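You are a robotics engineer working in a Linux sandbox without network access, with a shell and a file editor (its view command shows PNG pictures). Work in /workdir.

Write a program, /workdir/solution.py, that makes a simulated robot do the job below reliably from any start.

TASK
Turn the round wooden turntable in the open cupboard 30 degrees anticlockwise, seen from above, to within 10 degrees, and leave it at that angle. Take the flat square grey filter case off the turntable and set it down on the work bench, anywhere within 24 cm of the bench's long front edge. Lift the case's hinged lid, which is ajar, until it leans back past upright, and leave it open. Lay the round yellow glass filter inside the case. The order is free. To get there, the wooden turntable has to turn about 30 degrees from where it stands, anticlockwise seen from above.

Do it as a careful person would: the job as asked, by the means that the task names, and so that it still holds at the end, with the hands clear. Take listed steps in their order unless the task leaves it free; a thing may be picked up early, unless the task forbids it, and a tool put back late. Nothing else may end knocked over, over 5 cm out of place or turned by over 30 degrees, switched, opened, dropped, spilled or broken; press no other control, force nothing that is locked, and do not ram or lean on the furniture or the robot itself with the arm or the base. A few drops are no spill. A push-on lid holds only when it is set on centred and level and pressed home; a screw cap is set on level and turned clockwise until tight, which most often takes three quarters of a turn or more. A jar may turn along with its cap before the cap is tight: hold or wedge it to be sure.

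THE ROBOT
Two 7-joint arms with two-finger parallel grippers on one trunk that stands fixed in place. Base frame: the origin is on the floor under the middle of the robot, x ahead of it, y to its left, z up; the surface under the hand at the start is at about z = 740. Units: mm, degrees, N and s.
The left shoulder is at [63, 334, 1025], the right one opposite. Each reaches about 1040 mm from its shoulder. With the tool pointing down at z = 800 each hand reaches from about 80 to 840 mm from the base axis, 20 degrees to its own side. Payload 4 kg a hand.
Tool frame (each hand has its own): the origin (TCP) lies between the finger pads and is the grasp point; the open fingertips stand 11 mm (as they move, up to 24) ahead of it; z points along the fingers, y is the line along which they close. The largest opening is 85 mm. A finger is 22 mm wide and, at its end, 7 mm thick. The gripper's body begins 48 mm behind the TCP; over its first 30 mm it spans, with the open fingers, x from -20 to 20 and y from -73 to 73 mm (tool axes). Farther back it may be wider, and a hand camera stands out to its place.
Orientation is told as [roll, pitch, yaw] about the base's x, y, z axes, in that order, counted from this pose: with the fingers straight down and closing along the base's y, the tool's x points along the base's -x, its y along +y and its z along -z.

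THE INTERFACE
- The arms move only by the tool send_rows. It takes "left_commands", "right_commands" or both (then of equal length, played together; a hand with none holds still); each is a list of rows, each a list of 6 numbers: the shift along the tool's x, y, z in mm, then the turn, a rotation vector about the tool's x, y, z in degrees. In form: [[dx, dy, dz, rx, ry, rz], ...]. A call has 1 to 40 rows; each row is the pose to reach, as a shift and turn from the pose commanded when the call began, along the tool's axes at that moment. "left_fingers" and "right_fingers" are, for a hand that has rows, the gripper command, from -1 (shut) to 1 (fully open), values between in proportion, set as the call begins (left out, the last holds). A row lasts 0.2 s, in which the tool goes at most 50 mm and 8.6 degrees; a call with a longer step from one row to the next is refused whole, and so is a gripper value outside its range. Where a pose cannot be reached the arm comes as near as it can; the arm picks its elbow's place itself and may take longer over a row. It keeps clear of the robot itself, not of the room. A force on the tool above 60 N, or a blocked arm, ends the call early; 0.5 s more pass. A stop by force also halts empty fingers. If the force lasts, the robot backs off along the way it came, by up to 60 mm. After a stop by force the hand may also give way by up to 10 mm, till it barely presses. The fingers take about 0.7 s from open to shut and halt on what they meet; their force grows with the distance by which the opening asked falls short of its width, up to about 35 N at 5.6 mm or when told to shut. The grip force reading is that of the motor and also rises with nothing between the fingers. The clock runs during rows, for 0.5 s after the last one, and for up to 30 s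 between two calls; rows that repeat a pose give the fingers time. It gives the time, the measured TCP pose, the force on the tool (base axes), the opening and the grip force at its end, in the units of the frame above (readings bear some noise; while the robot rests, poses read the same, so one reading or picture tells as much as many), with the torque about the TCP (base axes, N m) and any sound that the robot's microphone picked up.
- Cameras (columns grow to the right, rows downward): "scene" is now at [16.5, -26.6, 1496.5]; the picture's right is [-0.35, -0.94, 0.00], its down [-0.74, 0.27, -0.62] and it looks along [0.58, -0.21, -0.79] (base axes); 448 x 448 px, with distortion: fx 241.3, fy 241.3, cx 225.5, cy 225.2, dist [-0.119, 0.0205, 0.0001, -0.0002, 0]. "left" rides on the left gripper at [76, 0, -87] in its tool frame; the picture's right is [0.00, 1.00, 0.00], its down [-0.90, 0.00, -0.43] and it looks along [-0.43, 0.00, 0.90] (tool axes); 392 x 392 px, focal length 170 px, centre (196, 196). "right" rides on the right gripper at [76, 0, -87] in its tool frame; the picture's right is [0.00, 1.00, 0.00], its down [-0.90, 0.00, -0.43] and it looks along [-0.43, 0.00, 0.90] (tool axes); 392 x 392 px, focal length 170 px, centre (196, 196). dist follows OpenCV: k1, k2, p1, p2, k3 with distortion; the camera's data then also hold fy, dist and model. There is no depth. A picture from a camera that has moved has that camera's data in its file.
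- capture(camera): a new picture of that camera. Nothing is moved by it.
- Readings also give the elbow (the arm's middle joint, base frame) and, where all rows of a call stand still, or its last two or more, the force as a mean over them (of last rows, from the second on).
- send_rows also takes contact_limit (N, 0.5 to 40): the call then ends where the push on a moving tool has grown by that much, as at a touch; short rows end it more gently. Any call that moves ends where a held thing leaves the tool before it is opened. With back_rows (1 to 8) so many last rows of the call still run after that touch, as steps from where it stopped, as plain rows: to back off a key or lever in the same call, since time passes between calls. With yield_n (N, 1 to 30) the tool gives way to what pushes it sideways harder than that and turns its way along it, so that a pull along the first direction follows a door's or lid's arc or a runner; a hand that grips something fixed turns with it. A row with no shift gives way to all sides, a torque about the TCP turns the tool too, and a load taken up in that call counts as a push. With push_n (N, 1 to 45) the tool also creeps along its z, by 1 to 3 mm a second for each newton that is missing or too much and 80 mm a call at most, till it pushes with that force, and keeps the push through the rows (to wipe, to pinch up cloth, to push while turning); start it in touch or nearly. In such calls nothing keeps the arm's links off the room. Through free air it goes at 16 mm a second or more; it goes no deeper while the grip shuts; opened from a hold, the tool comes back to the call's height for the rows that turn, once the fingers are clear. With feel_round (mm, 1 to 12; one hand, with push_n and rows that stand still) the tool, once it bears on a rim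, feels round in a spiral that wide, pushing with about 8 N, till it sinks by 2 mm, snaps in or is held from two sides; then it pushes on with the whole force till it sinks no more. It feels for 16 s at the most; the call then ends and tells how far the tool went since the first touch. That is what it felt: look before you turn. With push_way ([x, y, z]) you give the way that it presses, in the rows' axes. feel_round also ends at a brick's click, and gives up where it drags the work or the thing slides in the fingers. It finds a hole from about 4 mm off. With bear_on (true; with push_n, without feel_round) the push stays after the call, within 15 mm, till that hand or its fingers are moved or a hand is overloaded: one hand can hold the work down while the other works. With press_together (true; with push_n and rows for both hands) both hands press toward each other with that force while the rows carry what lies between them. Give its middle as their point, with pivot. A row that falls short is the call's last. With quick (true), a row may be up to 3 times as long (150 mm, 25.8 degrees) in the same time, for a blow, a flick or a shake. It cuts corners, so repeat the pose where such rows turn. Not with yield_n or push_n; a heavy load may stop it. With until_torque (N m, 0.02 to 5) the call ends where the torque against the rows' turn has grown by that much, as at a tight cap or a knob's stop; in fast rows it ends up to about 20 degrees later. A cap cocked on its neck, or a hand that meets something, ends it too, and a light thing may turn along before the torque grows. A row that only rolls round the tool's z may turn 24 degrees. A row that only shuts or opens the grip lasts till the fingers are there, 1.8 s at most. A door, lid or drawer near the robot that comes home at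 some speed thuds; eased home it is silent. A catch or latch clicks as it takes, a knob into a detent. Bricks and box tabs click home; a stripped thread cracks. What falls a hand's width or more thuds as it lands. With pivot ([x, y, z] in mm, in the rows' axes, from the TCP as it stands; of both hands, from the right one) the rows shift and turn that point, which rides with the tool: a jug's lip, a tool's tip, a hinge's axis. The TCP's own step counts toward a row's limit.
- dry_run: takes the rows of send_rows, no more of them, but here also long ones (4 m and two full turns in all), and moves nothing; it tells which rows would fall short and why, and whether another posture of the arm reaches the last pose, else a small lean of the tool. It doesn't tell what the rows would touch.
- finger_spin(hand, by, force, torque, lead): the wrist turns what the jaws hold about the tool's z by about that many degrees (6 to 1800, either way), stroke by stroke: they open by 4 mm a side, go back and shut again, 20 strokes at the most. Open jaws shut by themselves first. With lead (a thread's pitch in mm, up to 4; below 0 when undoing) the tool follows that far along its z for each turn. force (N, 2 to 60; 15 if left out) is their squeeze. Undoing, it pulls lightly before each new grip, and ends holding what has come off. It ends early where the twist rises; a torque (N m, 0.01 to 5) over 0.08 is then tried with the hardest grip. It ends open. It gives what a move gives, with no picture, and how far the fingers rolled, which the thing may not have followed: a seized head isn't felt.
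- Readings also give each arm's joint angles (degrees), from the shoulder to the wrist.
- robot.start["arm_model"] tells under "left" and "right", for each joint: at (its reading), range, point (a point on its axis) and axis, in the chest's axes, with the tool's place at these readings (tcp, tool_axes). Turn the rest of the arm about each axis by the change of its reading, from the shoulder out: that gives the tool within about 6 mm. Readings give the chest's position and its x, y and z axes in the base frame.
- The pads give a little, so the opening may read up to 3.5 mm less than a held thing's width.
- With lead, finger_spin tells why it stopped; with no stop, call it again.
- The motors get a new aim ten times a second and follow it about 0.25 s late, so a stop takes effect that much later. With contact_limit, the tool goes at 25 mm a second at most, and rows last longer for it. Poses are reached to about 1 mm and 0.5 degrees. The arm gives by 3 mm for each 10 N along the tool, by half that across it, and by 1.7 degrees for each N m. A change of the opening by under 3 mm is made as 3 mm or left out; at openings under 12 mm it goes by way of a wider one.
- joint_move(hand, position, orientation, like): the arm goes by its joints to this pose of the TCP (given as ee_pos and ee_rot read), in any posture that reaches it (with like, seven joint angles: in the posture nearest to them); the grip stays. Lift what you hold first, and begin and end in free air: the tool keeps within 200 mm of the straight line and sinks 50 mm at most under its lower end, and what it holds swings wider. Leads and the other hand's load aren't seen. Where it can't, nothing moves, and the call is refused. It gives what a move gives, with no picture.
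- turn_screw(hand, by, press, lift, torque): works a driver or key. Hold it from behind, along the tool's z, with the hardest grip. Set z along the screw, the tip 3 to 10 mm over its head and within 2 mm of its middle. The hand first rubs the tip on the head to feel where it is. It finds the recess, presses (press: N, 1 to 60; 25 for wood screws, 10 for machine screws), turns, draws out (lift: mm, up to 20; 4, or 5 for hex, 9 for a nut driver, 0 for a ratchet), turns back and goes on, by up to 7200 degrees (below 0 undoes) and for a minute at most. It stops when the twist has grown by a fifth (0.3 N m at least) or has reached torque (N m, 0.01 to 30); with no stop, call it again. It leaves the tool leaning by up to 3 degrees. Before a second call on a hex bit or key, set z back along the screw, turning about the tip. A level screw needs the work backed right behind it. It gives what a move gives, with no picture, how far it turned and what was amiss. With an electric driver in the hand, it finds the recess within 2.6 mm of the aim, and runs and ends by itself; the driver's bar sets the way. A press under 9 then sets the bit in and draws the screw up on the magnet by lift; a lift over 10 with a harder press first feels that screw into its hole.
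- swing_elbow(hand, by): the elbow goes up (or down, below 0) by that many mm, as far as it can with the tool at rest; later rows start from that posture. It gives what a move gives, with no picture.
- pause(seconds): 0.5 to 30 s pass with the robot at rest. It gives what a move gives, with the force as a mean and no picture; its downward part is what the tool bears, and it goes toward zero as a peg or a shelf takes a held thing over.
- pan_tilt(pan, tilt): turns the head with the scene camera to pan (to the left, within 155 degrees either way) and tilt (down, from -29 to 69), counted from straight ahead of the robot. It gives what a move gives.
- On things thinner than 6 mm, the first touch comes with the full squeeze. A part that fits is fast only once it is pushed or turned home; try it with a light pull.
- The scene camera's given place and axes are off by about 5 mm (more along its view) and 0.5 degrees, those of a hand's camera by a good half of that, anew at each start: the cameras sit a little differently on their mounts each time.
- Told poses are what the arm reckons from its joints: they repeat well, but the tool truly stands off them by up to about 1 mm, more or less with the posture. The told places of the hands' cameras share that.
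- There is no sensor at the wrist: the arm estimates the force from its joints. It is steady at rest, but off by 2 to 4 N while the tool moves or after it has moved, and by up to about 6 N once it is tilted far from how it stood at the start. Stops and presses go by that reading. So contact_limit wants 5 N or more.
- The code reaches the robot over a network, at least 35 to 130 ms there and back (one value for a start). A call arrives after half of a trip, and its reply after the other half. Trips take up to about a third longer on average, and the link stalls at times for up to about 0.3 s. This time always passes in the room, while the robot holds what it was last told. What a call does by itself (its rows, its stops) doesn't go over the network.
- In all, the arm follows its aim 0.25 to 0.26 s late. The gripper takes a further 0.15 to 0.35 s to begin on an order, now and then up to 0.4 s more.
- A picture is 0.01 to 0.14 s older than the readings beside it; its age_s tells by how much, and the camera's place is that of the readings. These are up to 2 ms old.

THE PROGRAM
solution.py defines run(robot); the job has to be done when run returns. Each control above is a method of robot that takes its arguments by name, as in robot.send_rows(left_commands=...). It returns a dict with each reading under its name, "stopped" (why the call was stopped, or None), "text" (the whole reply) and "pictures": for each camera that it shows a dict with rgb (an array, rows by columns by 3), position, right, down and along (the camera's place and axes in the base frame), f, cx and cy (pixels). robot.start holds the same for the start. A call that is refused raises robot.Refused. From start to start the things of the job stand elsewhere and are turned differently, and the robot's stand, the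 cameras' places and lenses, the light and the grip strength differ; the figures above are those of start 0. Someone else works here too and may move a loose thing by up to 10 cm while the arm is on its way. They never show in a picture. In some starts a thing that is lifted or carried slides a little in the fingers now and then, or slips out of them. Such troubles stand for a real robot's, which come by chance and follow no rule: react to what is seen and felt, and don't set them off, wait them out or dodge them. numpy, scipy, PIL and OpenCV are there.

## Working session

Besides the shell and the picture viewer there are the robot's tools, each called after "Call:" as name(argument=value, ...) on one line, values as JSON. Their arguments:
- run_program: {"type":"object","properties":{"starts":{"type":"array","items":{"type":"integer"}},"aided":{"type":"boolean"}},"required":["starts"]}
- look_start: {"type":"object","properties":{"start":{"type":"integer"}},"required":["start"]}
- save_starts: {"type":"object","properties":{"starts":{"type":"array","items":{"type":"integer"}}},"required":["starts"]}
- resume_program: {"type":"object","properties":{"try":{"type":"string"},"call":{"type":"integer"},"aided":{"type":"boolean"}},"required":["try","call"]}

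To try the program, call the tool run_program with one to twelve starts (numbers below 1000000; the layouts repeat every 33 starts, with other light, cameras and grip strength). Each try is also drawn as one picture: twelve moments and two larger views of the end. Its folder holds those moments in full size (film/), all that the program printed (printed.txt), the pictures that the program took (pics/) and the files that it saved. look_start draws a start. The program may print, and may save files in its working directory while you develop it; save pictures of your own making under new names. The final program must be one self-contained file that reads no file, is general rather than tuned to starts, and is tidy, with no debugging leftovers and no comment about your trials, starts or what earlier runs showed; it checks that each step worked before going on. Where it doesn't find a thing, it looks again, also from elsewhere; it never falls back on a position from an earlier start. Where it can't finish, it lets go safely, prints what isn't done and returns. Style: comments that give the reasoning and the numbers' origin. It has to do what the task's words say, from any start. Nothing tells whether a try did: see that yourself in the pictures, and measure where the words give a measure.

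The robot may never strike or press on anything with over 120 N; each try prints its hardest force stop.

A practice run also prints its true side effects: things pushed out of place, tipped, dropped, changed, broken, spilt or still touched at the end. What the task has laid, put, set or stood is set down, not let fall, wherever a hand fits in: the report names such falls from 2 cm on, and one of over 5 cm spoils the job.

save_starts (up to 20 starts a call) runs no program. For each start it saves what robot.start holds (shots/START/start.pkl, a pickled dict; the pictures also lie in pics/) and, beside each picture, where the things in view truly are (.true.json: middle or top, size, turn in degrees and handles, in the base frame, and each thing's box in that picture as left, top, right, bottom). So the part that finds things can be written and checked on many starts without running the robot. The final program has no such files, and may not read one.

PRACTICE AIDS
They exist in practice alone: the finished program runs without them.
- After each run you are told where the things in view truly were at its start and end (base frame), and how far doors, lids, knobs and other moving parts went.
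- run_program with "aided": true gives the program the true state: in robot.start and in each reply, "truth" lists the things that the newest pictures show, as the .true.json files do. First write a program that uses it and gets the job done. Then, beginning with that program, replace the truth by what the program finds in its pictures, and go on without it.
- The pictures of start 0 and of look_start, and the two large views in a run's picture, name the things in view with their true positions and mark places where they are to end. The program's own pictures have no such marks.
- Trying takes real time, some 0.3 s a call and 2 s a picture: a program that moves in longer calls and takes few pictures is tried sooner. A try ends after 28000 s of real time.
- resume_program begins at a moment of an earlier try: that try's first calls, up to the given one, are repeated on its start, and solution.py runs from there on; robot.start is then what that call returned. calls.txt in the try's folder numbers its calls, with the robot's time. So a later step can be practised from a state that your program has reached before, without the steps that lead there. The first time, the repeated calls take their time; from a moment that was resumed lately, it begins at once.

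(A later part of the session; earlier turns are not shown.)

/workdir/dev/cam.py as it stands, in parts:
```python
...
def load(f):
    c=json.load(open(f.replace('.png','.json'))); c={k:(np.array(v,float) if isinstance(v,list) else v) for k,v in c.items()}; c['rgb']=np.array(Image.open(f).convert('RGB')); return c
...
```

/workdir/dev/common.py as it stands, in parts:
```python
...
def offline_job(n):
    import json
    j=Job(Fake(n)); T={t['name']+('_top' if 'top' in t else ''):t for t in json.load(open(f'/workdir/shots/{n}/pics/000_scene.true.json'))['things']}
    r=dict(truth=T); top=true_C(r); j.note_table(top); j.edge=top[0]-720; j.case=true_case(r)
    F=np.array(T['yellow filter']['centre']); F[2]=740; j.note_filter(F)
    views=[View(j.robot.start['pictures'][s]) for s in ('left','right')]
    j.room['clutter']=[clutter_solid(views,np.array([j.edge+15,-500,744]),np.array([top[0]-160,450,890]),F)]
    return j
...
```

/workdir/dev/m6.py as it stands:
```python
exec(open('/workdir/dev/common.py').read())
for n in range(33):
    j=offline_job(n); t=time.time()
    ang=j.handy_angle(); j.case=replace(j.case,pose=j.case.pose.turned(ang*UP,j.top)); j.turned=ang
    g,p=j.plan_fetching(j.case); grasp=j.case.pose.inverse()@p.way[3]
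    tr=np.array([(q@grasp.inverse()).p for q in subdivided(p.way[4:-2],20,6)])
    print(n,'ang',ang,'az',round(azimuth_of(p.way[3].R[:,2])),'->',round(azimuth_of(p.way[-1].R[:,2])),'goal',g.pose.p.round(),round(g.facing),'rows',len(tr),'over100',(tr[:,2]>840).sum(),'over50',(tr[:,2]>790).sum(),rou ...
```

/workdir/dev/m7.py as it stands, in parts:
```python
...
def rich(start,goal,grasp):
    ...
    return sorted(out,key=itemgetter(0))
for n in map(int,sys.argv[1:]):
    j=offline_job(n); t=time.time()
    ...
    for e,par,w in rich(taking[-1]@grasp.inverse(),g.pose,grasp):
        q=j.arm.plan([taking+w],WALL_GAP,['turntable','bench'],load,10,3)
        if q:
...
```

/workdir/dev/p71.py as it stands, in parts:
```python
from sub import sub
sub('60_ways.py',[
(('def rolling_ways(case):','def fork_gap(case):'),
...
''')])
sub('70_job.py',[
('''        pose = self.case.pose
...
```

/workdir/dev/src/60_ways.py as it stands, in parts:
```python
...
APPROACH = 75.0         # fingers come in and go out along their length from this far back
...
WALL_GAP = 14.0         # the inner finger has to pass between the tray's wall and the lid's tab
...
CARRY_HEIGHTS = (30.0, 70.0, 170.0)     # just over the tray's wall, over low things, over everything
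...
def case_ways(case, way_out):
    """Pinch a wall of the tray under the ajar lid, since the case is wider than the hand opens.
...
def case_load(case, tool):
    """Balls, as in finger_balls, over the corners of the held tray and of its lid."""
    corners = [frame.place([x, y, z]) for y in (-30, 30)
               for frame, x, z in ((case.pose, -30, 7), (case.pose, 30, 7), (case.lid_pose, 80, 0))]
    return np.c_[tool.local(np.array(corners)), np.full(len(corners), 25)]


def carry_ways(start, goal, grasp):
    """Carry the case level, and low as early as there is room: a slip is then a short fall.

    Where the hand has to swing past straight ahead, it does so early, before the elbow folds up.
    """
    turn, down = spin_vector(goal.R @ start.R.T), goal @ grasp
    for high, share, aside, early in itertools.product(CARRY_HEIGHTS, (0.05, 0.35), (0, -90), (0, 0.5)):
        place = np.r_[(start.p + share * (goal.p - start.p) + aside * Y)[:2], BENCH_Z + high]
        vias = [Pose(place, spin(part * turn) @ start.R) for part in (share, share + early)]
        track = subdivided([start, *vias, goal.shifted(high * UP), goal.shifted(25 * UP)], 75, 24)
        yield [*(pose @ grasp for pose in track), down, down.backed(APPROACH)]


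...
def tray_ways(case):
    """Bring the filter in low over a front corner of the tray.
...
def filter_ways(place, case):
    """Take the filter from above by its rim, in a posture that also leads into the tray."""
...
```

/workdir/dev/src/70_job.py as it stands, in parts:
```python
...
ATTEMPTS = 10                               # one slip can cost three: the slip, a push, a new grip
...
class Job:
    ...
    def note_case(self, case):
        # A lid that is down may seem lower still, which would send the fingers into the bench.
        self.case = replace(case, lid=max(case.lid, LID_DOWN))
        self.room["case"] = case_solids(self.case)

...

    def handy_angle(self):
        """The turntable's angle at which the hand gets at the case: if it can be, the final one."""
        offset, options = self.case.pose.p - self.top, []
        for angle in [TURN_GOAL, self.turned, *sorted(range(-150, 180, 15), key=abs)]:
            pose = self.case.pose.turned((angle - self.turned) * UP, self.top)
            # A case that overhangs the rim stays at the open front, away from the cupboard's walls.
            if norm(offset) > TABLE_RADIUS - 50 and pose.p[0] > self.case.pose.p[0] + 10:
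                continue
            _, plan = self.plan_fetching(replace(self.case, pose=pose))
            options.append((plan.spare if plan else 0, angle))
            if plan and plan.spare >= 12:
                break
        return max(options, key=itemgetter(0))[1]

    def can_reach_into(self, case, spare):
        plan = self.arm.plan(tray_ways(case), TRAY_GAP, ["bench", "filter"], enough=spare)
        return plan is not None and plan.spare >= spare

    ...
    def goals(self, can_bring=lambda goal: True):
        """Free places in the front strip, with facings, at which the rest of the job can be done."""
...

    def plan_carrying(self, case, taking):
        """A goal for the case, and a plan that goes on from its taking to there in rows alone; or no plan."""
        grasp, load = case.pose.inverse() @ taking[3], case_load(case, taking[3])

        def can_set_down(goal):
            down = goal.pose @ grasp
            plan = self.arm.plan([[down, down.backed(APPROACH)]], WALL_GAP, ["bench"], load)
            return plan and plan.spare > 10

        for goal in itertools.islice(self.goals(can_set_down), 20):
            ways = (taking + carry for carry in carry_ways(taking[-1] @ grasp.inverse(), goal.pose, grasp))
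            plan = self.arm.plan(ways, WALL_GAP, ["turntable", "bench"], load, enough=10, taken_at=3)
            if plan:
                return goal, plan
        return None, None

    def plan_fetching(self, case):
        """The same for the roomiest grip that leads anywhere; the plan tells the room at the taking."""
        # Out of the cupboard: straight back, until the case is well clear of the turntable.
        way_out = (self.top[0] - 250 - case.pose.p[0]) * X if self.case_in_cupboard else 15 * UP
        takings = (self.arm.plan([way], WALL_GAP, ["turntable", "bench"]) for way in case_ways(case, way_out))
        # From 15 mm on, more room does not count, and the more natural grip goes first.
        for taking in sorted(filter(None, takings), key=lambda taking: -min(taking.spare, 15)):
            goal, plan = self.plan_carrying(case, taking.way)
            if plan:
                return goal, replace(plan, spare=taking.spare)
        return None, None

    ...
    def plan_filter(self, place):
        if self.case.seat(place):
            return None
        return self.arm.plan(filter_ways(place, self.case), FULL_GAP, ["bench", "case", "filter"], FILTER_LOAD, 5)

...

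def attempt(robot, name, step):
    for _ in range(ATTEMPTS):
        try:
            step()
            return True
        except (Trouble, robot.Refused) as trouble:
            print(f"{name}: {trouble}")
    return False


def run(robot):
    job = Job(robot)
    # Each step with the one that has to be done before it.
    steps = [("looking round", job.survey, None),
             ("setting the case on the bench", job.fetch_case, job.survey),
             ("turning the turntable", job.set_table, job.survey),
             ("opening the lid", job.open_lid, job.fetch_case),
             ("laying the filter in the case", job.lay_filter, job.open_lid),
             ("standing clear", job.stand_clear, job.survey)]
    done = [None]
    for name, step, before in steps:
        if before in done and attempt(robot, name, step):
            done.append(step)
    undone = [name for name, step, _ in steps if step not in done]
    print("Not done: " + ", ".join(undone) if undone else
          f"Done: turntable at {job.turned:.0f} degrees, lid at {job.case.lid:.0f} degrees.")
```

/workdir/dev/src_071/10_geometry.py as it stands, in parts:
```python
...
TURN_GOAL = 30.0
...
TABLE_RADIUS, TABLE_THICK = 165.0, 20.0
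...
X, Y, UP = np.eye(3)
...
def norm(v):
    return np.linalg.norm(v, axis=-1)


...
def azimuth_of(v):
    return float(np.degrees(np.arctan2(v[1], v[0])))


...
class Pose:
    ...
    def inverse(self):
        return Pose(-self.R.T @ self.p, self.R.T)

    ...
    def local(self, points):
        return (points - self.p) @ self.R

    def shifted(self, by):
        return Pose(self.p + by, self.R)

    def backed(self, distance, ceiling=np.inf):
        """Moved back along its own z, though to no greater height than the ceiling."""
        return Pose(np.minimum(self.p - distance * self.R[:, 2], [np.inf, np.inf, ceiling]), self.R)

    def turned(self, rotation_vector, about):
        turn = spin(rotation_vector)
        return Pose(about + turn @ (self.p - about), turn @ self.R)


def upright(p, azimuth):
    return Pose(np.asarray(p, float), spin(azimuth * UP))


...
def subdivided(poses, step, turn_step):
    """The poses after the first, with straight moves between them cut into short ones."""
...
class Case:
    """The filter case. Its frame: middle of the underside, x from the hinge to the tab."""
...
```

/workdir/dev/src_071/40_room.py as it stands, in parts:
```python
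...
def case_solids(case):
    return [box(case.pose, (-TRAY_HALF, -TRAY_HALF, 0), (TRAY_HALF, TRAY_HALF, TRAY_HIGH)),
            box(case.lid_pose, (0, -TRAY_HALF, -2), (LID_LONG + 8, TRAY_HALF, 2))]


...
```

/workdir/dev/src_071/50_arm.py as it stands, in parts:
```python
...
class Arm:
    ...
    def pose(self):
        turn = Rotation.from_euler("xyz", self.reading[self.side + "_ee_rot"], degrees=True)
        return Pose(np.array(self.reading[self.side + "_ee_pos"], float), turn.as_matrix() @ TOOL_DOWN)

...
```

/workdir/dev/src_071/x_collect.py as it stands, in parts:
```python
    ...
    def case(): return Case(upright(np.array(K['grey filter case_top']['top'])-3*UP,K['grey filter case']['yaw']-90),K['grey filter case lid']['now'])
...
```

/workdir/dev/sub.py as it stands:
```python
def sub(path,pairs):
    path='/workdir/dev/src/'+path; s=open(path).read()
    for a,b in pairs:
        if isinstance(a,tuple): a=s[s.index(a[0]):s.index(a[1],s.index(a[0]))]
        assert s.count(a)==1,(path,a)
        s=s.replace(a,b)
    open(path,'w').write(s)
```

```bash
cd /workdir && cat > dev/m8.py <<'EOF'
exec(open('/workdir/dev/m7.py').read().split("for n in map")[0])
for n in map(int,sys.argv[1:]):
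    j=offline_job(n); t=time.time()
    ang=-15 if n==16 else 30; j.case=case=replace(j.case,pose=j.case.pose.turned(ang*UP,j.top)); j.turned=ang
    for k,taking in enumerate(case_ways(case,(j.top[0]-250-case.pose.p[0])*X)):
        p=j.arm.plan([taking],WALL_GAP,['turntable','bench'])
        if not p: continue
        grasp=case.pose.inverse()@taking[3]; load=case_load(case,taking[3])
        print(n,'way',k,'az',round(azimuth_of(taking[3].R[:,2])),'spare',round(p.spare))
        def can_set_down(goal):
            down = goal.pose @ grasp
            plan = j.arm.plan([[down, down.backed(APPROACH)]], WALL_GAP, ["bench"], load)
            return plan and plan.spare > 10
        for g in itertools.islice(j.goals(can_set_down),14):
            res=[]
            for e,par,w in rich(taking[-1]@grasp.inverse(),g.pose,grasp):
                if par[4:]!=(30,1): continue
                q=j.arm.plan([taking+w],WALL_GAP,['turntable','bench'],load,10,3)
                if q and q.spare>=5: res.append((float(e),par[:4],round(q.spare)))
                if len(res)>1: break
            print('    goal',g.pose.p.round(),round(g.facing),res,flush=True)
EOF
(OMP_NUM_THREADS=1 timeout 560 python dev/m8.py 14 31 > /tmp/a.txt & OMP_NUM_THREADS=1 timeout 560 python dev/m8.py 23 16 > /tmp/b.txt; wait); cat /tmp/a.txt /tmp/b.txt
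```

```text
14 way 1 az 39 spare 31
    goal [ 346. -260.  740.] 105 []
    goal [ 357. -260.  740.] -90 [(13.0, (30.0, 0.05, 0, 0), 15), (13.0, (30.0, 0.05, 0, 0.5), 15)]
    goal [ 346. -260.  740.] -75 [(13.0, (30.0, 0.05, 0, 0), 15), (18.0, (30.0, 0.05, -90, 0), 15)]
    goal [ 346. -290.  740.] 105 []
    goal [ 357. -290.  740.] -90 [(13.0, (30.0, 0.05, 0, 0), 14), (13.0, (30.0, 0.05, 0, 0.5), 15)]
    goal [ 346. -290.  740.] -105 [(13.0, (30.0, 0.05, 0, 0.5), 13), (18.0, (30.0, 0.05, -90, 0), 12)]
    goal [ 346. -290.  740.] -75 [(13.0, (30.0, 0.05, 0, 0), 15), (18.0, (30.0, 0.05, -90, 0), 15)]
    goal [ 346. -230.  740.] 105 []
    goal [ 357. -230.  740.] -90 [(13.0, (30.0, 0.05, 0, 0), 15), (13.0, (30.0, 0.05, 0, 0.5), 15)]
    goal [ 340. -230.  740.] 120 []
    goal [ 357. -320.  740.] -90 [(13.0, (30.0, 0.05, 0, 0), 15), (13.0, (30.0, 0.05, 0, 0.5), 11)]
    goal [ 346. -320.  740.] -105 [(13.0, (30.0, 0.05, 0, 0), 7), (13.0, (30.0, 0.05, 0, 0.5), 15)]
    goal [ 357. -200.  740.] -90 [(13.0, (30.0, 0.05, 0, 0), 9), (13.0, (30.0, 0.05, 0, 0.5), 12)]
    goal [ 340. -200.  740.] 120 []
14 way 2 az -51 spare 42
    goal [ 340. -530.  740.] 150 [(22.0, (70.0, 0.05, -90, 0), 13), (24.5, (70.0, 0.05, -90, 0.5), 12)]
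    goal [ 338. -560.  740.] 135 [(22.0, (70.0, 0.05, -90, 0), 13), (25.5, (70.0, 0.05, -90, 0.5), 12)]
31 way 1 az 35 spare 31
    goal [ 396. -260.  740.] 105 [(47.5, (170.0, 0.05, -90, 0.5), 6)]
    goal [ 407. -260.  740.] -90 [(13.0, (30.0, 0.05, 0, 0), 15), (13.0, (30.0, 0.05, 0, 0.5), 15)]
    goal [ 396. -260.  740.] -105 [(13.0, (30.0, 0.05, 0, 0), 13), (13.0, (30.0, 0.05, 0, 0.5), 12)]
    goal [ 396. -260.  740.] -75 [(13.0, (30.0, 0.05, 0, 0), 15), (18.0, (30.0, 0.05, -90, 0), 15)]
    goal [ 388. -260.  740.] 135 [(18.0, (30.0, 0.05, -90, 0.5), 7), (24.5, (70.0, 0.05, -90, 0.5), 15)]
    goal [ 396. -290.  740.] 105 [(27.0, (170.0, 0.35, 0, 0), 13), (28.0, (170.0, 0.05, 0, 0), 7)]
    goal [ 407. -290.  740.] -90 [(13.0, (30.0, 0.05, 0, 0), 15), (13.0, (30.0, 0.05, 0, 0.5), 15)]
    goal [ 396. -290.  740.] -105 [(13.0, (30.0, 0.05, 0, 0), 12), (13.0, (30.0, 0.05, 0, 0.5), 15)]
    goal [ 396. -290.  740.] -75 [(13.0, (30.0, 0.05, 0, 0), 15), (18.0, (30.0, 0.05, -90, 0), 15)]
    goal [ 388. -290.  740.] 135 [(18.0, (30.0, 0.05, -90, 0.5), 15), (24.5, (70.0, 0.05, -90, 0.5), 15)]
    goal [ 396. -230.  740.] 105 []
    goal [ 407. -230.  740.] -90 [(13.0, (30.0, 0.05, 0, 0), 15), (13.0, (30.0, 0.05, 0, 0.5), 15)]
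    goal [ 390. -230.  740.] 120 [(27.0, (170.0, 0.35, 0, 0), 7)]
    goal [ 388. -230.  740.] 135 [(41.5, (170.0, 0.05, -90, 0.5), 15)]
23 way 2 az 26 spare 16
    goal [ 340. -530.  740.] 150 [(57.5, (170.0, 0.05, 0, 0.5), 10)]
    goal [ 338. -560.  740.] 135 [(57.5, (170.0, 0.05, 0, 0.5), 10)]
16 way 2 az 30 spare 15
    goal [ 340. -500.  740.] 150 [(57.0, (170.0, 0.05, -90, 0.5), 8), (57.5, (170.0, 0.05, 0, 0.5), 12)]
    goal [ 340. -530.  740.] 150 [(60.5, (170.0, 0.05, -90, 0.5), 8), (61.5, (170.0, 0.05, 0, 0.5), 14)]
    goal [ 338. -560.  740.] 135 [(60.5, (170.0, 0.05, -90, 0.5), 8), (61.5, (170.0, 0.05, 0, 0.5), 14)]
```

```bash
cd /workdir && sed -n '/^def tray_ways/,$p' dev/src/60_ways.py; cat > dev/p72.py <<'EOF'
from sub import sub
sub('60_ways.py',[
('def carry_ways(start, goal, grasp):','def carry_ways(start, goal, grasp, heights):'),
('''    for high, share, aside, early in itertools.product(CARRY_HEIGHTS, (0.05, 0.35), (0, -90), (0, 0.5)):
''','''    slopes = [(high, end) for high in heights for end in heights if end <= high]
    for (high, end), share, aside, early in itertools.product(slopes, (0.05, 0.35), (0, -90), (0, 0.5)):
'''),
('*vias, goal.shifted(high * UP), goal','*vias, goal.shifted(end * UP), goal'),
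])
sub('70_job.py',[
(('    def handy_angle(self):','    def can_reach_into('),
'''    def handy_angle(self):
        """The turntable's angle at which the case is best fetched: if it can be, the final one."""
        offset, options = self.case.pose.p - self.top, []
        angles = dict.fromkeys([TURN_GOAL, self.turned, *sorted(range(-150, 180, 15), key=abs)])
        for low, angle in itertools.product((True, False), angles):
            pose = self.case.pose.turned((angle - self.turned) * UP, self.top)
            # A case that overhangs the rim stays at the open front, away from the cupboard's walls.
            if norm(offset) > TABLE_RADIUS - 50 and pose.p[0] > self.case.pose.p[0] + 10:
                continue
            _, plan = self.plan_fetching(replace(self.case, pose=pose), [low])
            options.append((plan.spare if plan else 0, angle))
            if plan and plan.spare >= 12:
                break
        return max(options, key=itemgetter(0))[1]

'''),
('''    def plan_carrying(self, case, taking):
''','''    def plan_carrying(self, case, taking, low):
'''),
('''case_load(case, taking[3])

''','''case_load(case, taking[3])
        # From over the lenses a slipping case may tumble off the bench, but a low way has to be roomy.
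        heights, least = (CARRY_HEIGHTS[:-1], 8) if low else (CARRY_HEIGHTS, 0)

'''),
(('            ways = (taking + carry for carry in carry_ways(','    def plan_fetching('),
'''            carries = carry_ways(taking[-1] @ grasp.inverse(), goal.pose, grasp, heights)
            plan = self.arm.plan((taking + carry for carry in carries), WALL_GAP, ["turntable", "bench"], load,
                                 enough=10, taken_at=3)
            if plan and plan.spare >= least:
                return goal, plan
        return None, None

'''),
('''    def plan_fetching(self, case):
''','''    def plan_fetching(self, case, lows=(True, False)):
'''),
('''        for taking in sorted(filter(None, takings), key=lambda taking: -min(taking.spare, 15)):
            goal, plan = self.plan_carrying(case, taking.way)
''','''        takings = sorted(filter(None, takings), key=lambda taking: -min(taking.spare, 15))
        for low, taking in itertools.product(lows, takings):
            goal, plan = self.plan_carrying(case, taking.way, low)
'''),
])
EOF
python dev/p72.py; dev/build.sh; sed -i 's/for n in range(33):/for n in map(int,sys.argv[1:]):/' dev/m6.py
(OMP_NUM_THREADS=1 timeout 570 python dev/m6.py 14 31 23 32 21 24 0 1 > /tmp/a.txt & OMP_NUM_THREADS=1 timeout 570 python dev/m6.py 16 15 > /tmp/b.txt; wait); cat /tmp/a.txt /tmp/b.txt
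```

```text
def tray_ways(case):
    """Bring the filter in low over a front corner of the tray.

    The fingers stand toward the tray's corners, where there is room to open them, and the
    camera leads, so that it sees the whole tray past the filter before the last stretch.
    """
    for azimuth in (case.facing + 135, case.facing - 135):
        down = pointing(case.pose.p + (WALL + FILTER_GRIP) * UP, azimuth, 90)
        over = down.backed(CARRY_HEIGHTS[0] - WALL)
        yield [over.shifted(-85 * heading(azimuth)), over, down, down.backed(100)]


def filter_carries(start, case, heights):
    """Tracks that lead past the lid to the front of the tray, each with its way on from there."""
    _, lid = case_solids(case)
    for high, way in itertools.product(heights, tray_ways(case)):
        front = way[0].backed(high - CARRY_HEIGHTS[0])
        track = [start.backed(front.p[2] - start.p[2]), front]
        room = lid(np.array([pose.p for pose in subdivided(track, 10, 90)]))
        if room.min() >= min(room[0], 48):      # the fingers' backs are 39 mm from the TCP
            yield track, way


def filter_ways(place, case):
    """Take the filter from above by its rim, in a posture that also leads into the tray."""
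    fingers = finger_balls(FULL_GAP)
    for high, turn in itertools.product(CARRY_HEIGHTS, (135, -135, 180, 90, -90, 45, -45)):
        take = pointing(place + FILTER_GRIP * UP, case.facing + turn, 90)
        # A finger that came down on the tray's wall would drag it; 4 mm cover the error of two looks.
        if all((part(take.place(fingers[:, :3])) - fingers[:, 3]).min() > 4 for part in case_solids(case)):
            for track, way in filter_carries(take, case, [high]):
                yield [take.backed(100), take, *track, *way]


def look_ways(place, azimuth, close=False):
    """Look down on a place on the bench, past the fingers.

    A close look slants enough to show a lid's angle. From high up more is in view, and the hand
    stays above whatever has not been seen yet.
    """
    slants = sorted([(50, 120), (75, 200)], reverse=not close)
    for (dip, back), turn in itertools.product(slants, (35, -35, 70, -70, 0, 125, -125, 180)):
        aim = pointing(place + 20 * UP, azimuth + turn, dip)
        yield [aim.shifted(aim.R @ [-35, 0, -back])]


ATTR? pop
ATTR? get
1781 solution.py
14 ang 30.0 az 39 -> 90 goal [ 357. -260.  740.] -90 rows 40 over100 15 over50 17 5
31 ang 30.0 az 35 -> 90 goal [ 407. -260.  740.] -90 rows 42 over100 17 over50 19 5
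23 ang 0.0 az -4 -> -120 goal [ 340. -530.  740.] 150 rows 47 over100 18 over50 20 60
32 ang 30.0 az -26 -> -120 goal [ 340. -500.  740.] 150 rows 44 over100 19 over50 22 30
21 ang 30.0 az -15 -> -75 goal [ 396. -260.  740.] 105 rows 42 over100 18 over50 21 3
24 ang 30.0 az -15 -> -75 goal [ 396. -260.  740.] 105 rows 42 over100 18 over50 21 3
0 ang 30.0 az -15 -> -90 goal [ 357. -260.  740.] 90 rows 41 over100 18 over50 21 2
1 ang 30.0 az -15 -> -90 goal [ 407. -260.  740.] 90 rows 42 over100 18 over50 21 2
16 ang -45 az 0 -> -120 goal [ 340. -530.  740.] 150 rows 53 over100 23 over50 39 94
15 ang 30.0 az -42 -> -120 goal [ 340. -500.  740.] 150 rows 41 over100 19 over50 30 20
```

```bash
cd /workdir && cat > dev/m9.py <<'EOF'
exec(open('/workdir/dev/common.py').read())
for n,x,y,f in [(14,357,-260,-90),(31,407,-260,-90),(14,346,-260,-75),(14,352,-256,-90),(31,400,-258,-90),(23,340,-530,150),(16,340,-530,150),(16,340,-140,-150),(15,340,-500,150),(7,357,-260,-90),(2,357,-260,-90),(12,407,-260,-90),(0,357,-260,90)]:
    j=offline_job(n); j.note_case(Case(upright([x,y,740.],f),118)); t=time.time()
    p=j.plan_filter(j.filter)
    print(n,x,y,f,p and (round(p.spare),[w.p.round().astype(int).tolist() for w in p.way[2:-4]]),round(time.time()-t),flush=True)
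EOF
python dev/m9.py; cat > dev/p73.py <<'EOF'
from sub import sub
sub('60_ways.py',[
(('def filter_carries(','def filter_ways('),
'''def filter_carries(start, case, heights):
    """Tracks that lead past or round the lid to the front of the tray, each with its way on from there."""
    _, lid = case_solids(case)
    for high, detour, way in itertools.product(heights, (False, True), tray_ways(case)):
        front = way[0].backed(high - CARRY_HEIGHTS[0])
        # Abreast of the open lid's free edge, and 68 mm out from its side.
        abreast = front.shifted(case.pose.R @ [-150, 55 * np.sign(case.pose.local(front.p)[1]), 0])
        track = [start.backed(front.p[2] - start.p[2]), *detour * [abreast], front]
        room = lid(np.array([pose.p for pose in subdivided(track, 10, 90)]))
        if room.min() >= min(room[0], 48):      # the fingers' backs are 39 mm from the TCP
            yield track, way


''')])
EOF
python dev/p73.py; echo; python dev/m9.py
```

```text
14 357 -260 -90 (14, [[327, 82, 930], [417, -320, 930]]) 1
31 407 -260 -90 (7, [[405, 62, 930], [347, -320, 930]]) 0
14 346 -260 -75 (9, [[327, 82, 930], [420, -302, 930]]) 1
14 352 -256 -90 (13, [[327, 82, 930], [412, -316, 930]]) 1
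31 400 -258 -90 (12, [[405, 62, 930], [460, -318, 930]]) 1
23 340 -530 150 (9, [[221, 22, 930], [318, -448, 930]]) 3
16 340 -530 150 (8, [[360, 55, 830], [318, -448, 830]]) 3
16 340 -140 -150 (7, [[360, 55, 790], [258, -118, 790]]) 0
15 340 -500 150 (5, [[321, 82, 830], [318, -418, 830]]) 3
7 357 -260 -90 (12, [[346, 39, 930], [417, -320, 930]]) 1
2 357 -260 -90 (14, [[234, 153, 930], [417, -320, 930]]) 1
12 407 -260 -90 (7, [[374, 47, 930], [347, -320, 930]]) 0
0 357 -260 90 (15, [[250, 65, 790], [417, -200, 790]]) 0

14 357 -260 -90 (14, [[327, 82, 930], [417, -320, 930]]) 4
31 407 -260 -90 (5, [[405, 62, 790], [292, -170, 790], [347, -320, 790]]) 1
14 346 -260 -75 (10, [[327, 82, 930], [420, -302, 930]]) 3
14 352 -256 -90 (13, [[327, 82, 930], [412, -316, 930]]) 5
31 400 -258 -90 (5, [[405, 62, 830], [285, -168, 830], [340, -318, 830]]) 3
23 340 -530 150 (9, [[221, 22, 930], [318, -448, 930]]) 3
16 340 -530 150 (8, [[360, 55, 830], [318, -448, 830]]) 3
16 340 -140 -150 (7, [[360, 55, 790], [258, -118, 790]]) 0
15 340 -500 150 (5, [[321, 82, 830], [318, -418, 830]]) 2
7 357 -260 -90 (12, [[346, 39, 930], [417, -320, 930]]) 2
2 357 -260 -90 (7, [[234, 153, 830], [472, -170, 830], [417, -320, 830]]) 3
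12 407 -260 -90 (5, [[374, 47, 790], [292, -170, 790], [347, -320, 790]]) 1
0 357 -260 90 (15, [[250, 65, 790], [417, -200, 790]]) 0
```

```bash
cd /workdir && cat > dev/p74.py <<'EOF'
from sub import sub
sub('60_ways.py',[
(('def filter_carries(','def filter_ways('),
'''def filter_carries(start, case, heights):
    """Tracks that lead past the lid to the front of the tray, each with its way on from there.

    A low track may have to bow out where it passes the shoulder, or the elbow folds to its stop.
    """
    _, lid = case_solids(case)
    for high, bow, way in itertools.product(heights, (0, 70), tray_ways(case)):
        front = way[0].backed(high - CARRY_HEIGHTS[0])
        lifted = start.backed(front.p[2] - start.p[2])
        line = subdivided([lifted, front], 10, 90)
        track = [lifted, line[2 * len(line) // 3].shifted(bow * X), front]
        room = lid(np.array([pose.p for pose in subdivided(track, 10, 90)]))
        if room.min() >= min(room[0], 48):      # the fingers' backs are 39 mm from the TCP
            yield track, way


''')])
sub('70_job.py',[
('''        def can_set_down(goal):
''','''        def can_set_down(goal):
            if low and abs(goal.facing + 90) < 50:      # the filter would have to go high instead, over the lid
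                return False
''')])
EOF
python dev/p74.py; dev/build.sh; (OMP_NUM_THREADS=1 python dev/m9.py > /tmp/a.txt & OMP_NUM_THREADS=1 timeout 570 python dev/m6.py 14 31 > /tmp/b.txt; wait); cat /tmp/a.txt /tmp/b.txt
```

```text
ATTR? get
ATTR? pop
1788 solution.py
14 357 -260 -90 (14, [[327, 82, 930], [389, -196, 930], [417, -320, 930]]) 1
31 407 -260 -90 (7, [[405, 62, 930], [365, -203, 930], [347, -320, 930]]) 1
14 346 -260 -75 (10, [[327, 82, 930], [390, -178, 930], [420, -302, 930]]) 2
14 352 -256 -90 (13, [[327, 82, 930], [385, -190, 930], [412, -316, 930]]) 1
31 400 -258 -90 (12, [[405, 62, 930], [443, -201, 930], [460, -318, 930]]) 1
23 340 -530 150 (7, [[221, 22, 790], [358, -301, 790], [318, -448, 790]]) 0
16 340 -530 150 (7, [[360, 55, 790], [361, -356, 790], [258, -552, 790]]) 2
16 340 -140 -150 (7, [[360, 55, 790], [287, -69, 790], [258, -118, 790]]) 0
15 340 -500 150 (5, [[321, 82, 790], [389, -258, 790], [318, -418, 790]]) 4
7 357 -260 -90 (12, [[346, 39, 930], [394, -204, 930], [417, -320, 930]]) 1
2 357 -260 -90 (14, [[234, 153, 930], [360, -172, 930], [417, -320, 930]]) 1
12 407 -260 -90 (7, [[374, 47, 930], [356, -201, 930], [347, -320, 930]]) 0
0 357 -260 90 (15, [[250, 65, 790], [365, -117, 790], [417, -200, 790]]) 0
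14 ang 30.0 az -51 -> -120 goal [ 340. -530.  740.] 150 rows 39 over100 17 over50 28 137
31 ang 30.0 az 35 -> -45 goal [ 388. -260.  740.] 135 rows 45 over100 19 over50 36 9
```

```bash
cd /workdir && for f in runs/0[3-7]*/printed.txt; do if grep -q "^Done" $f; then uniq -c $f | awk -v f=$f '$1>=3{print f,$0}'; fi; done; python - <<'EOF'
import json
for t in json.load(open('shots/14/pics/000_scene.true.json'))['things']:
    if 'strip' in t['name']: print(t)
EOF
for d in runs/059* runs/06[01]* runs/069* runs/07[23]*; do grep -h "left the tool" $d/printed.txt | sed "s/^/$(basename $d) /" | cut -c1-70; done
```

```text
runs/057_start243/printed.txt       3 laying the filter in the case: the filter lay where it could not be gripped, and was pushed
{'name': 'bench front strip', 'top': [315.0, 0.0, 740.0], 'size': [1960.0, 230.0], 'yaw': -90.0}
059_start279 setting the case on the bench: stopped in row 8 (right ha
059_start280 setting the case on the bench: stopped in row 21 (right h
060_start266 setting the case on the bench: stopped in row 14 (right h
060_start267 setting the case on the bench: stopped in row 1 (right ha
060_start272 setting the case on the bench: stopped in row 6 (right ha
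060_start275 setting the case on the bench: stopped in row 37 (right h
061_start286 setting the case on the bench: stopped in row 32 (right h
061_start286 setting the case on the bench: stopped in row 5 (right ha
061_start290 setting the case on the bench: stopped in row 1 (right ha
061_start290 setting the case on the bench: stopped in row 3 (right ha
061_start291 laying the filter in the case: stopped in row 17 (right h
061_start292 setting the case on the bench: stopped in row 11 (right h
061_start292 laying the filter in the case: stopped in row 15 (right h
061_start294 setting the case on the bench: stopped in row 10 (right h
061_start294 setting the case on the bench: stopped in row 32 (right h
069_start305 setting the case on the bench: stopped in row 8 (right ha
069_start311 setting the case on the bench: stopped in row 36 (right h
069_start325 setting the case on the bench: stopped in row 33 (right h
069_start325 setting the case on the bench: stopped in row 5 (right ha
072_start330 setting the case on the bench: stopped in row 40 (right h
072_start332 setting the case on the bench: stopped in row 18 (right h
073_start342 setting the case on the bench: stopped in row 3 (right ha
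073_start352 setting the case on the bench: stopped in row 18 (right h
073_start353 setting the case on the bench: stopped in row 7 (right ha
```

```bash
cd /workdir && cat > dev/p75.py <<'EOF'
from sub import sub
sub('70_job.py',[
(('def attempt(robot, name, step):','def run(robot):'),
'''def attempt(robot, name, step):
    troubles = []
    # The same trouble in half of the attempts running is not going to pass.
    while len(troubles) < ATTEMPTS:
        try:
            step()
            return True
        except (Trouble, robot.Refused) as trouble:
            print(f"{name}: {trouble}")
            troubles.append(str(trouble))
        if troubles[-5:] == 5 * troubles[-1:]:      # the same trouble five times running is not going to pass
            break
    return False


'''.replace("    # The same trouble in half of the attempts running is not going to pass.\n","")),
('itertools.islice(self.goals(can_set_down), 20)','itertools.islice(self.goals(can_set_down), 8 if low else 20)'),
])
EOF
python dev/p75.py; dev/build.sh; cp solution.py dev/final_candidate_7.py; rm -rf dev/src_080; cp -r dev/src dev/src_080; awk 'length($0)>116{print FNR": "length($0)}' solution.py; sed -n '/def handy_angle/,/def free_tracks/p' solution.py
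```

```text
ATTR? pop
ATTR? get
1792 solution.py
    def handy_angle(self):
        """The turntable's angle at which the case is best fetched: if it can be, the final one."""
        offset, options = self.case.pose.p - self.top, []
        angles = dict.fromkeys([TURN_GOAL, self.turned, *sorted(range(-150, 180, 15), key=abs)])
        for low, angle in itertools.product((True, False), angles):
            pose = self.case.pose.turned((angle - self.turned) * UP, self.top)
            # A case that overhangs the rim stays at the open front, away from the cupboard's walls.
            if norm(offset) > TABLE_RADIUS - 50 and pose.p[0] > self.case.pose.p[0] + 10:
                continue
            _, plan = self.plan_fetching(replace(self.case, pose=pose), [low])
            options.append((plan.spare if plan else 0, angle))
            if plan and plan.spare >= 12:
                break
        return max(options, key=itemgetter(0))[1]

    def can_reach_into(self, case, spare):
        plan = self.arm.plan(tray_ways(case), TRAY_GAP, ["bench", "filter"], enough=spare)
        return plan is not None and plan.spare >= spare

    def workable(self, case, spare):
        """Whether the arm can reach into a case that stands so, and open it, with room to spare."""
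        if case.lid < LID_ENOUGH:
            plan = self.plan_opening(case)
            if plan is None or plan.spare < spare:
                return False
        return self.can_reach_into(case, spare)

    def case_stands_well(self):
        with self.room.without("case"):
            return self.case_in_strip() and self.case.lid > LID_LEAST and self.workable(self.case, 0)

    def goals(self, can_bring=lambda goal: True):
        """Free places in the front strip, with facings, at which the rest of the job can be done."""
        case = replace(self.case, lid=max(self.case.lid, LID_AJAR))
        if self.case_in_strip() and self.workable(case, 0):
            yield case
        # Sideways on, the lid is opened most easily; facing left, it is also out of the filter's way.
        facings = sorted(range(-180, 180, 15), key=lambda facing: abs(abs(facing) - 90) + 20 * (facing < 0))
        stands = [replace(case, pose=upright([self.edge, 0, BENCH_Z], facing)) for facing in facings]
        # The arm is most nimble a little inside its shoulder. Deep in the strip the elbow stays
        # off its stop, so the case's far corner comes 26 mm short of the strip's far side.
        for y in sorted(range(-560, 200, 30), key=lambda y: abs(y + 260)):
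            row = [replace(stand, pose=stand.pose.shifted([STRIP_DEPTH - 26 - stand.half_depth, y, 0]))
                   for stand in stands]
            # The open lid reaches 96 mm out from the case's middle.
            if self.room.distance(row[0].pose.p[None], OBSTACLES) > 105 and self.can_reach_into(row[0], 8):
                yield from (goal for goal in row if can_bring(goal) and self.workable(goal, 4))

    def plan_carrying(self, case, taking, low):
        """A goal for the case, and a plan that goes on from its taking to there in rows alone; or no plan."""
        grasp, load = case.pose.inverse() @ taking[3], case_load(case, taking[3])
        # From over the lenses a slipping case may tumble off the bench, but a low way has to be roomy.
        heights, least = (CARRY_HEIGHTS[:-1], 8) if low else (CARRY_HEIGHTS, 0)

        def can_set_down(goal):
            if low and abs(goal.facing + 90) < 50:      # the filter would have to go high instead, over the lid
                return False
            down = goal.pose @ grasp
            plan = self.arm.plan([[down, down.backed(APPROACH)]], WALL_GAP, ["bench"], load)
            return plan and plan.spare > 10

        for goal in itertools.islice(self.goals(can_set_down), 8 if low else 20):
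            carries = carry_ways(taking[-1] @ grasp.inverse(), goal.pose, grasp, heights)
            plan = self.arm.plan((taking + carry for carry in carries), WALL_GAP, ["turntable", "bench"], load,
                                 enough=10, taken_at=3)
            if plan and plan.spare >= least:
                return goal, plan
        return None, None

    def plan_fetching(self, case, lows=(True, False)):
        """The same for the roomiest grip that leads anywhere; the plan tells the room at the taking."""
        # Out of the cupboard: straight back, until the case is well clear of the turntable.
        way_out = (self.top[0] - 250 - case.pose.p[0]) * X if self.case_in_cupboard else 15 * UP
        takings = (self.arm.plan([way], WALL_GAP, ["turntable", "bench"]) for way in case_ways(case, way_out))
        # From 15 mm on, more room does not count, and the more natural grip goes first.
        takings = sorted(filter(None, takings), key=lambda taking: -min(taking.spare, 15))
        for low, taking in itertools.product(lows, takings):
            goal, plan = self.plan_carrying(case, taking.way, low)
            if plan:
                return goal, replace(plan, spare=taking.spare)
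        return None, None

    def free_tracks(self, tracks):
```

Call:
run_program(starts=[377,378,379,386,361,362,354,355,356,357,358,359])

```text
start 377: the program ran to its end; ended at 277 s after 97 calls; force stops 0; side effects: none; picture: runs/080_start377/film.png
truly, at the start (base frame, mm): wooden turntable middle [910.0, -190.0, 973.0], turned to -0.0 degrees (shut 0.0, open 360.0); grey filter case middle [822.0, -103.0, 990.0], turned -81.0 degrees; bench front strip top [315.0, 0.0, 740.0], turned -90.0 degrees; grey filter case lid middle [827.0, -103.0, 1020.0], turned to 24.6 degrees (shut 0.0, open 125.0); yellow filter middle [327.0, 82.0, 743.0], turned -137.0 degrees; grey filter case top [823.0, -103.0, 986.0], turned -81.0 degrees; wide-angle lens front cap middle [482.0, 68.0, 841.0], turned -70.0 degrees; wide-angle lens focus ring middle [482.0, 68.0, 804.0], turned to 0.0 degrees (shut 0.0, open 120.0); wide-angle lens middle [482.0, 68.0, 792.0], turned -70.0 degrees; reportage lens front cap middle [572.0, 0.0, 829.0], turned -82.0 degrees
truly, at the end (base frame, mm): wooden turntable middle [910.0, -189.0, 973.0], turned to 29.6 degrees (shut 0.0, open 360.0); grey filter case middle [342.0, -142.0, 747.0], turned -62.0 degrees; bench front strip top [315.0, 0.0, 740.0], turned -90.0 degrees; grey filter case lid middle [406.0, -107.0, 797.0], turned to 118.5 degrees (shut 0.0, open 125.0); yellow filter middle [344.0, -142.0, 747.0], turned -141.0 degrees; grey filter case top [342.0, -142.0, 743.0], turned -62.0 degrees; ultra-wide lens front cap middle [480.0, -70.0, 799.0], turned -115.0 degrees; ultra-wide lens focus ring middle [480.0, -70.0, 787.0], turned to 0.0 degrees (shut 0.0, open 120.0); ultra-wide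 lens middle [480.0, -70.0, 771.0], turned -115.0 degrees; right cupboard door middle [646.0, -455.0, 990.0], turned to 128.0 degrees (shut 0.0, open 128.0); wide-angle lens front cap middle [482.0, 68.0, 841.0], turned -70.0 degrees; reportage lens front cap middle [572.0, 0.0, 829.0], turned -82.0 degrees; wide-angle lens focus ring middle [482.0, 68.0, 804.0], turned to 0.0 degrees (shut 0.0, open 120.0); reportage lens focus ring middle [572.0, 0.0, 799.0], turned to 0.0 degrees (shut 0.0, open 120.0); wide-angle lens middle [482.0, 68.0, 792.0], turned -70.0 degrees; reportage lens middle [572.0, 0.0, 786.0], turned -82.0 degrees
truly, parts that move: wooden turntable turns from 0 (shut) to 360 (open) degrees: -0 at the start, -0.1 to 29.6 on the way, 29.6 at the end; grey filter case lid turns from 0 (shut) to 125 (open) degrees: 24.6 at the start, 22.5 to 118.5 on the way, 118.5 at the end; wide-angle lens focus ring turns from 0 (shut) to 120 (open) degrees: 0 at the start, 0 to 0 on the way, 0 at the end; right cupboard door turns from 0 (shut) to 128 (open) degrees: 128 at the start, 128 to 128 on the way, 128 at the end; cupboard wing latch turns from 0 (shut) to 90 (open) degrees: 90 at the start, 90 to 90 on the way, 90 at the end; ultra-wide lens focus ring turns from 0 (shut) to 120 (open) degrees: 0 at the start, 0 to 0 on the way, 0 at the end; telephoto lens aperture ring turns from 0 (shut) to 51 (open) degrees: 0 at the start, 0 to 0 on the way, 0 at the end; left cupboard door turns from 0 (shut) to 125 (open) degrees: 0 at the start, 0 to 0 on the way, 0 at the end
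Done: turntable at 29 degrees, lid at 117 degrees.

start 378: the program ran to its end; ended at 275 s after 98 calls; force stops 0; side effects: none; picture: runs/080_start378/film.png
truly, at the start (base frame, mm): wooden turntable middle [910.0, -190.0, 973.0], turned to -0.0 degrees (shut 0.0, open 360.0); grey filter case middle [854.0, -118.0, 990.0], turned -72.0 degrees; bench front strip top [315.0, 0.0, 740.0], turned -90.0 degrees; grey filter case lid middle [859.0, -117.0, 1020.0], turned to 24.6 degrees (shut 0.0, open 125.0); yellow filter middle [321.0, 82.0, 743.0], turned -117.0 degrees; grey filter case top [855.0, -118.0, 986.0], turned -72.0 degrees; wide-angle lens front cap middle [482.0, 68.0, 841.0], turned -70.0 degrees; cupboard wing latch middle [540.0, -545.0, 1172.0], turned to 90.0 degrees (shut 0.0, open 90.0); wide-angle lens focus ring middle [482.0, 68.0, 804.0], turned to 0.0 degrees (shut 0.0, open 120.0)
truly, at the end (base frame, mm): wooden turntable middle [910.0, -190.0, 973.0], turned to 29.0 degrees (shut 0.0, open 360.0); grey filter case middle [338.0, -141.0, 747.0], turned -61.0 degrees; bench front strip top [315.0, 0.0, 740.0], turned -90.0 degrees; grey filter case lid middle [402.0, -106.0, 798.0], turned to 118.0 degrees (shut 0.0, open 125.0); yellow filter middle [342.0, -141.0, 747.0], turned -117.0 degrees; grey filter case top [339.0, -140.0, 743.0], turned -61.0 degrees; ultra-wide lens front cap middle [480.0, -70.0, 799.0], turned -115.0 degrees; ultra-wide lens focus ring middle [480.0, -70.0, 787.0], turned to 0.0 degrees (shut 0.0, open 120.0); ultra-wide lens middle [480.0, -70.0, 771.0], turned -115.0 degrees; right cupboard door middle [646.0, -455.0, 990.0], turned to 128.0 degrees (shut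 0.0, open 128.0); wide-angle lens front cap middle [482.0, 68.0, 841.0], turned -70.0 degrees; reportage lens front cap middle [572.0, 0.0, 829.0], turned -82.0 degrees; wide-angle lens focus ring middle [482.0, 68.0, 804.0], turned to 0.0 degrees (shut 0.0, open 120.0); reportage lens focus ring middle [572.0, 0.0, 799.0], turned to 0.0 degrees (shut 0.0, open 120.0); wide-angle lens middle [482.0, 68.0, 792.0], turned -70.0 degrees; reportage lens middle [572.0, 0.0, 786.0], turned -82.0 degrees
truly, parts that move: wooden turntable turns from 0 (shut) to 360 (open) degrees: -0 at the start, -0 to 29 on the way, 29 at the end; grey filter case lid turns from 0 (shut) to 125 (open) degrees: 24.6 at the start, 22.7 to 118.3 on the way, 118 at the end; cupboard wing latch turns from 0 (shut) to 90 (open) degrees: 90 at the start, 90 to 90 on the way, 90 at the end; wide-angle lens focus ring turns from 0 (shut) to 120 (open) degrees: 0 at the start, 0 to 0 on the way, 0 at the end; right cupboard door turns from 0 (shut) to 128 (open) degrees: 128 at the start, 128 to 128 on the way, 128 at the end; telephoto lens aperture ring turns from 0 (shut) to 51 (open) degrees: 0 at the start, 0 to 0 on the way, 0 at the end; telephoto lens focus ring turns from 0 (shut) to 120 (open) degrees: 0 at the start, 0 to 0 on the way, 0 at the end; portrait lens focus ring turns from 0 (shut) to 120 (open) degrees: 0 at the start, 0 to 0 on the way, 0 at the end
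Done: turntable at 28 degrees, lid at 116 degrees.

start 379: the program ran to its end; ended at 337 s after 127 calls; force stops 0; side effects: none; picture: runs/080_start379/film.png
truly, at the start (base frame, mm): wooden turntable middle [910.0, -190.0, 973.0], turned to -0.0 degrees (shut 0.0, open 360.0); grey filter case middle [832.0, -114.0, 990.0], turned 45.0 degrees; bench front strip top [315.0, 0.0, 740.0], turned -90.0 degrees; grey filter case lid middle [828.0, -110.0, 1020.0], turned to 24.6 degrees (shut 0.0, open 125.0); yellow filter middle [360.0, 55.0, 743.0], turned -128.0 degrees; grey filter case top [831.0, -113.0, 986.0], turned 45.0 degrees; wide-angle lens front cap middle [482.0, 68.0, 841.0], turned -70.0 degrees; cupboard wing latch middle [540.0, -545.0, 1172.0], turned to 90.0 degrees (shut 0.0, open 90.0); wide-angle lens focus ring middle [482.0, 68.0, 804.0], turned to 0.0 degrees (shut 0.0, open 120.0); wide-angle lens middle [482.0, 68.0, 792.0], turned -70.0 degrees; reportage lens front cap middle [572.0, 0.0, 829.0], turned -82.0 degrees
truly, at the end (base frame, mm): wooden turntable middle [910.0, -189.0, 973.0], turned to 30.0 degrees (shut 0.0, open 360.0); grey filter case middle [340.0, -141.0, 747.0], turned -60.0 degrees; bench front strip top [315.0, 0.0, 740.0], turned -90.0 degrees; grey filter case lid middle [403.0, -105.0, 797.0], turned to 118.4 degrees (shut 0.0, open 125.0); yellow filter middle [342.0, -140.0, 747.0], turned 142.0 degrees; grey filter case top [340.0, -141.0, 743.0], turned -60.0 degrees; ultra-wide lens front cap middle [480.0, -70.0, 799.0], turned -115.0 degrees; ultra-wide lens focus ring middle [480.0, -70.0, 787.0], turned to 0.0 degrees (shut 0.0, open 120.0); ultra-wide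 lens middle [480.0, -70.0, 771.0], turned -115.0 degrees; right cupboard door middle [646.0, -455.0, 990.0], turned to 128.0 degrees (shut 0.0, open 128.0); wide-angle lens front cap middle [482.0, 68.0, 841.0], turned -70.0 degrees; reportage lens front cap middle [572.0, 0.0, 829.0], turned -82.0 degrees; wide-angle lens focus ring middle [482.0, 68.0, 804.0], turned to 0.0 degrees (shut 0.0, open 120.0); reportage lens focus ring middle [572.0, 0.0, 799.0], turned to 0.0 degrees (shut 0.0, open 120.0); wide-angle lens middle [482.0, 68.0, 792.0], turned -70.0 degrees; reportage lens middle [572.0, 0.0, 786.0], turned -82.0 degrees
truly, parts that move: wooden turntable turns from 0 (shut) to 360 (open) degrees: -0 at the start, -29.3 to 30 on the way, 30 at the end; grey filter case lid turns from 0 (shut) to 125 (open) degrees: 24.6 at the start, 23.5 to 118.4 on the way, 118.4 at the end; cupboard wing latch turns from 0 (shut) to 90 (open) degrees: 90 at the start, 90 to 90 on the way, 90 at the end; wide-angle lens focus ring turns from 0 (shut) to 120 (open) degrees: 0 at the start, 0 to 0 on the way, 0 at the end; right cupboard door turns from 0 (shut) to 128 (open) degrees: 128 at the start, 128 to 128 on the way, 128 at the end; left cupboard door turns from 0 (shut) to 125 (open) degrees: 0 at the start, 0 to 0 on the way, 0 at the end; macro lens aperture ring turns from 0 (shut) to 60 (open) degrees: 0 at the start, 0 to 0 on the way, 0 at the end; macro lens focus ring turns from 0 (shut) to 120 (open) degrees: 0 at the start, 0 to 0 on the way, 0 at the end
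Done: turntable at 30 degrees, lid at 118 degrees.

start 386: the program ran to its end; ended at 313 s after 129 calls; force stops 0; side effects: none; picture: runs/080_start386/film.png
truly, at the start (base frame, mm): wooden turntable middle [910.0, -190.0, 973.0], turned to -0.0 degrees (shut 0.0, open 360.0); grey filter case middle [848.0, -123.0, 990.0], turned -4.0 degrees; bench front strip top [315.0, 0.0, 740.0], turned -90.0 degrees; grey filter case lid middle [848.0, -118.0, 1020.0], turned to 24.6 degrees (shut 0.0, open 125.0); yellow filter middle [221.0, 22.0, 743.0], turned 168.0 degrees; grey filter case top [848.0, -122.0, 986.0], turned -4.0 degrees; wide-angle lens front cap middle [482.0, 68.0, 841.0], turned -70.0 degrees; wide-angle lens focus ring middle [482.0, 68.0, 804.0], turned to 0.0 degrees (shut 0.0, open 120.0); wide-angle lens middle [482.0, 68.0, 792.0], turned -70.0 degrees; reportage lens front cap middle [572.0, 0.0, 829.0], turned -82.0 degrees
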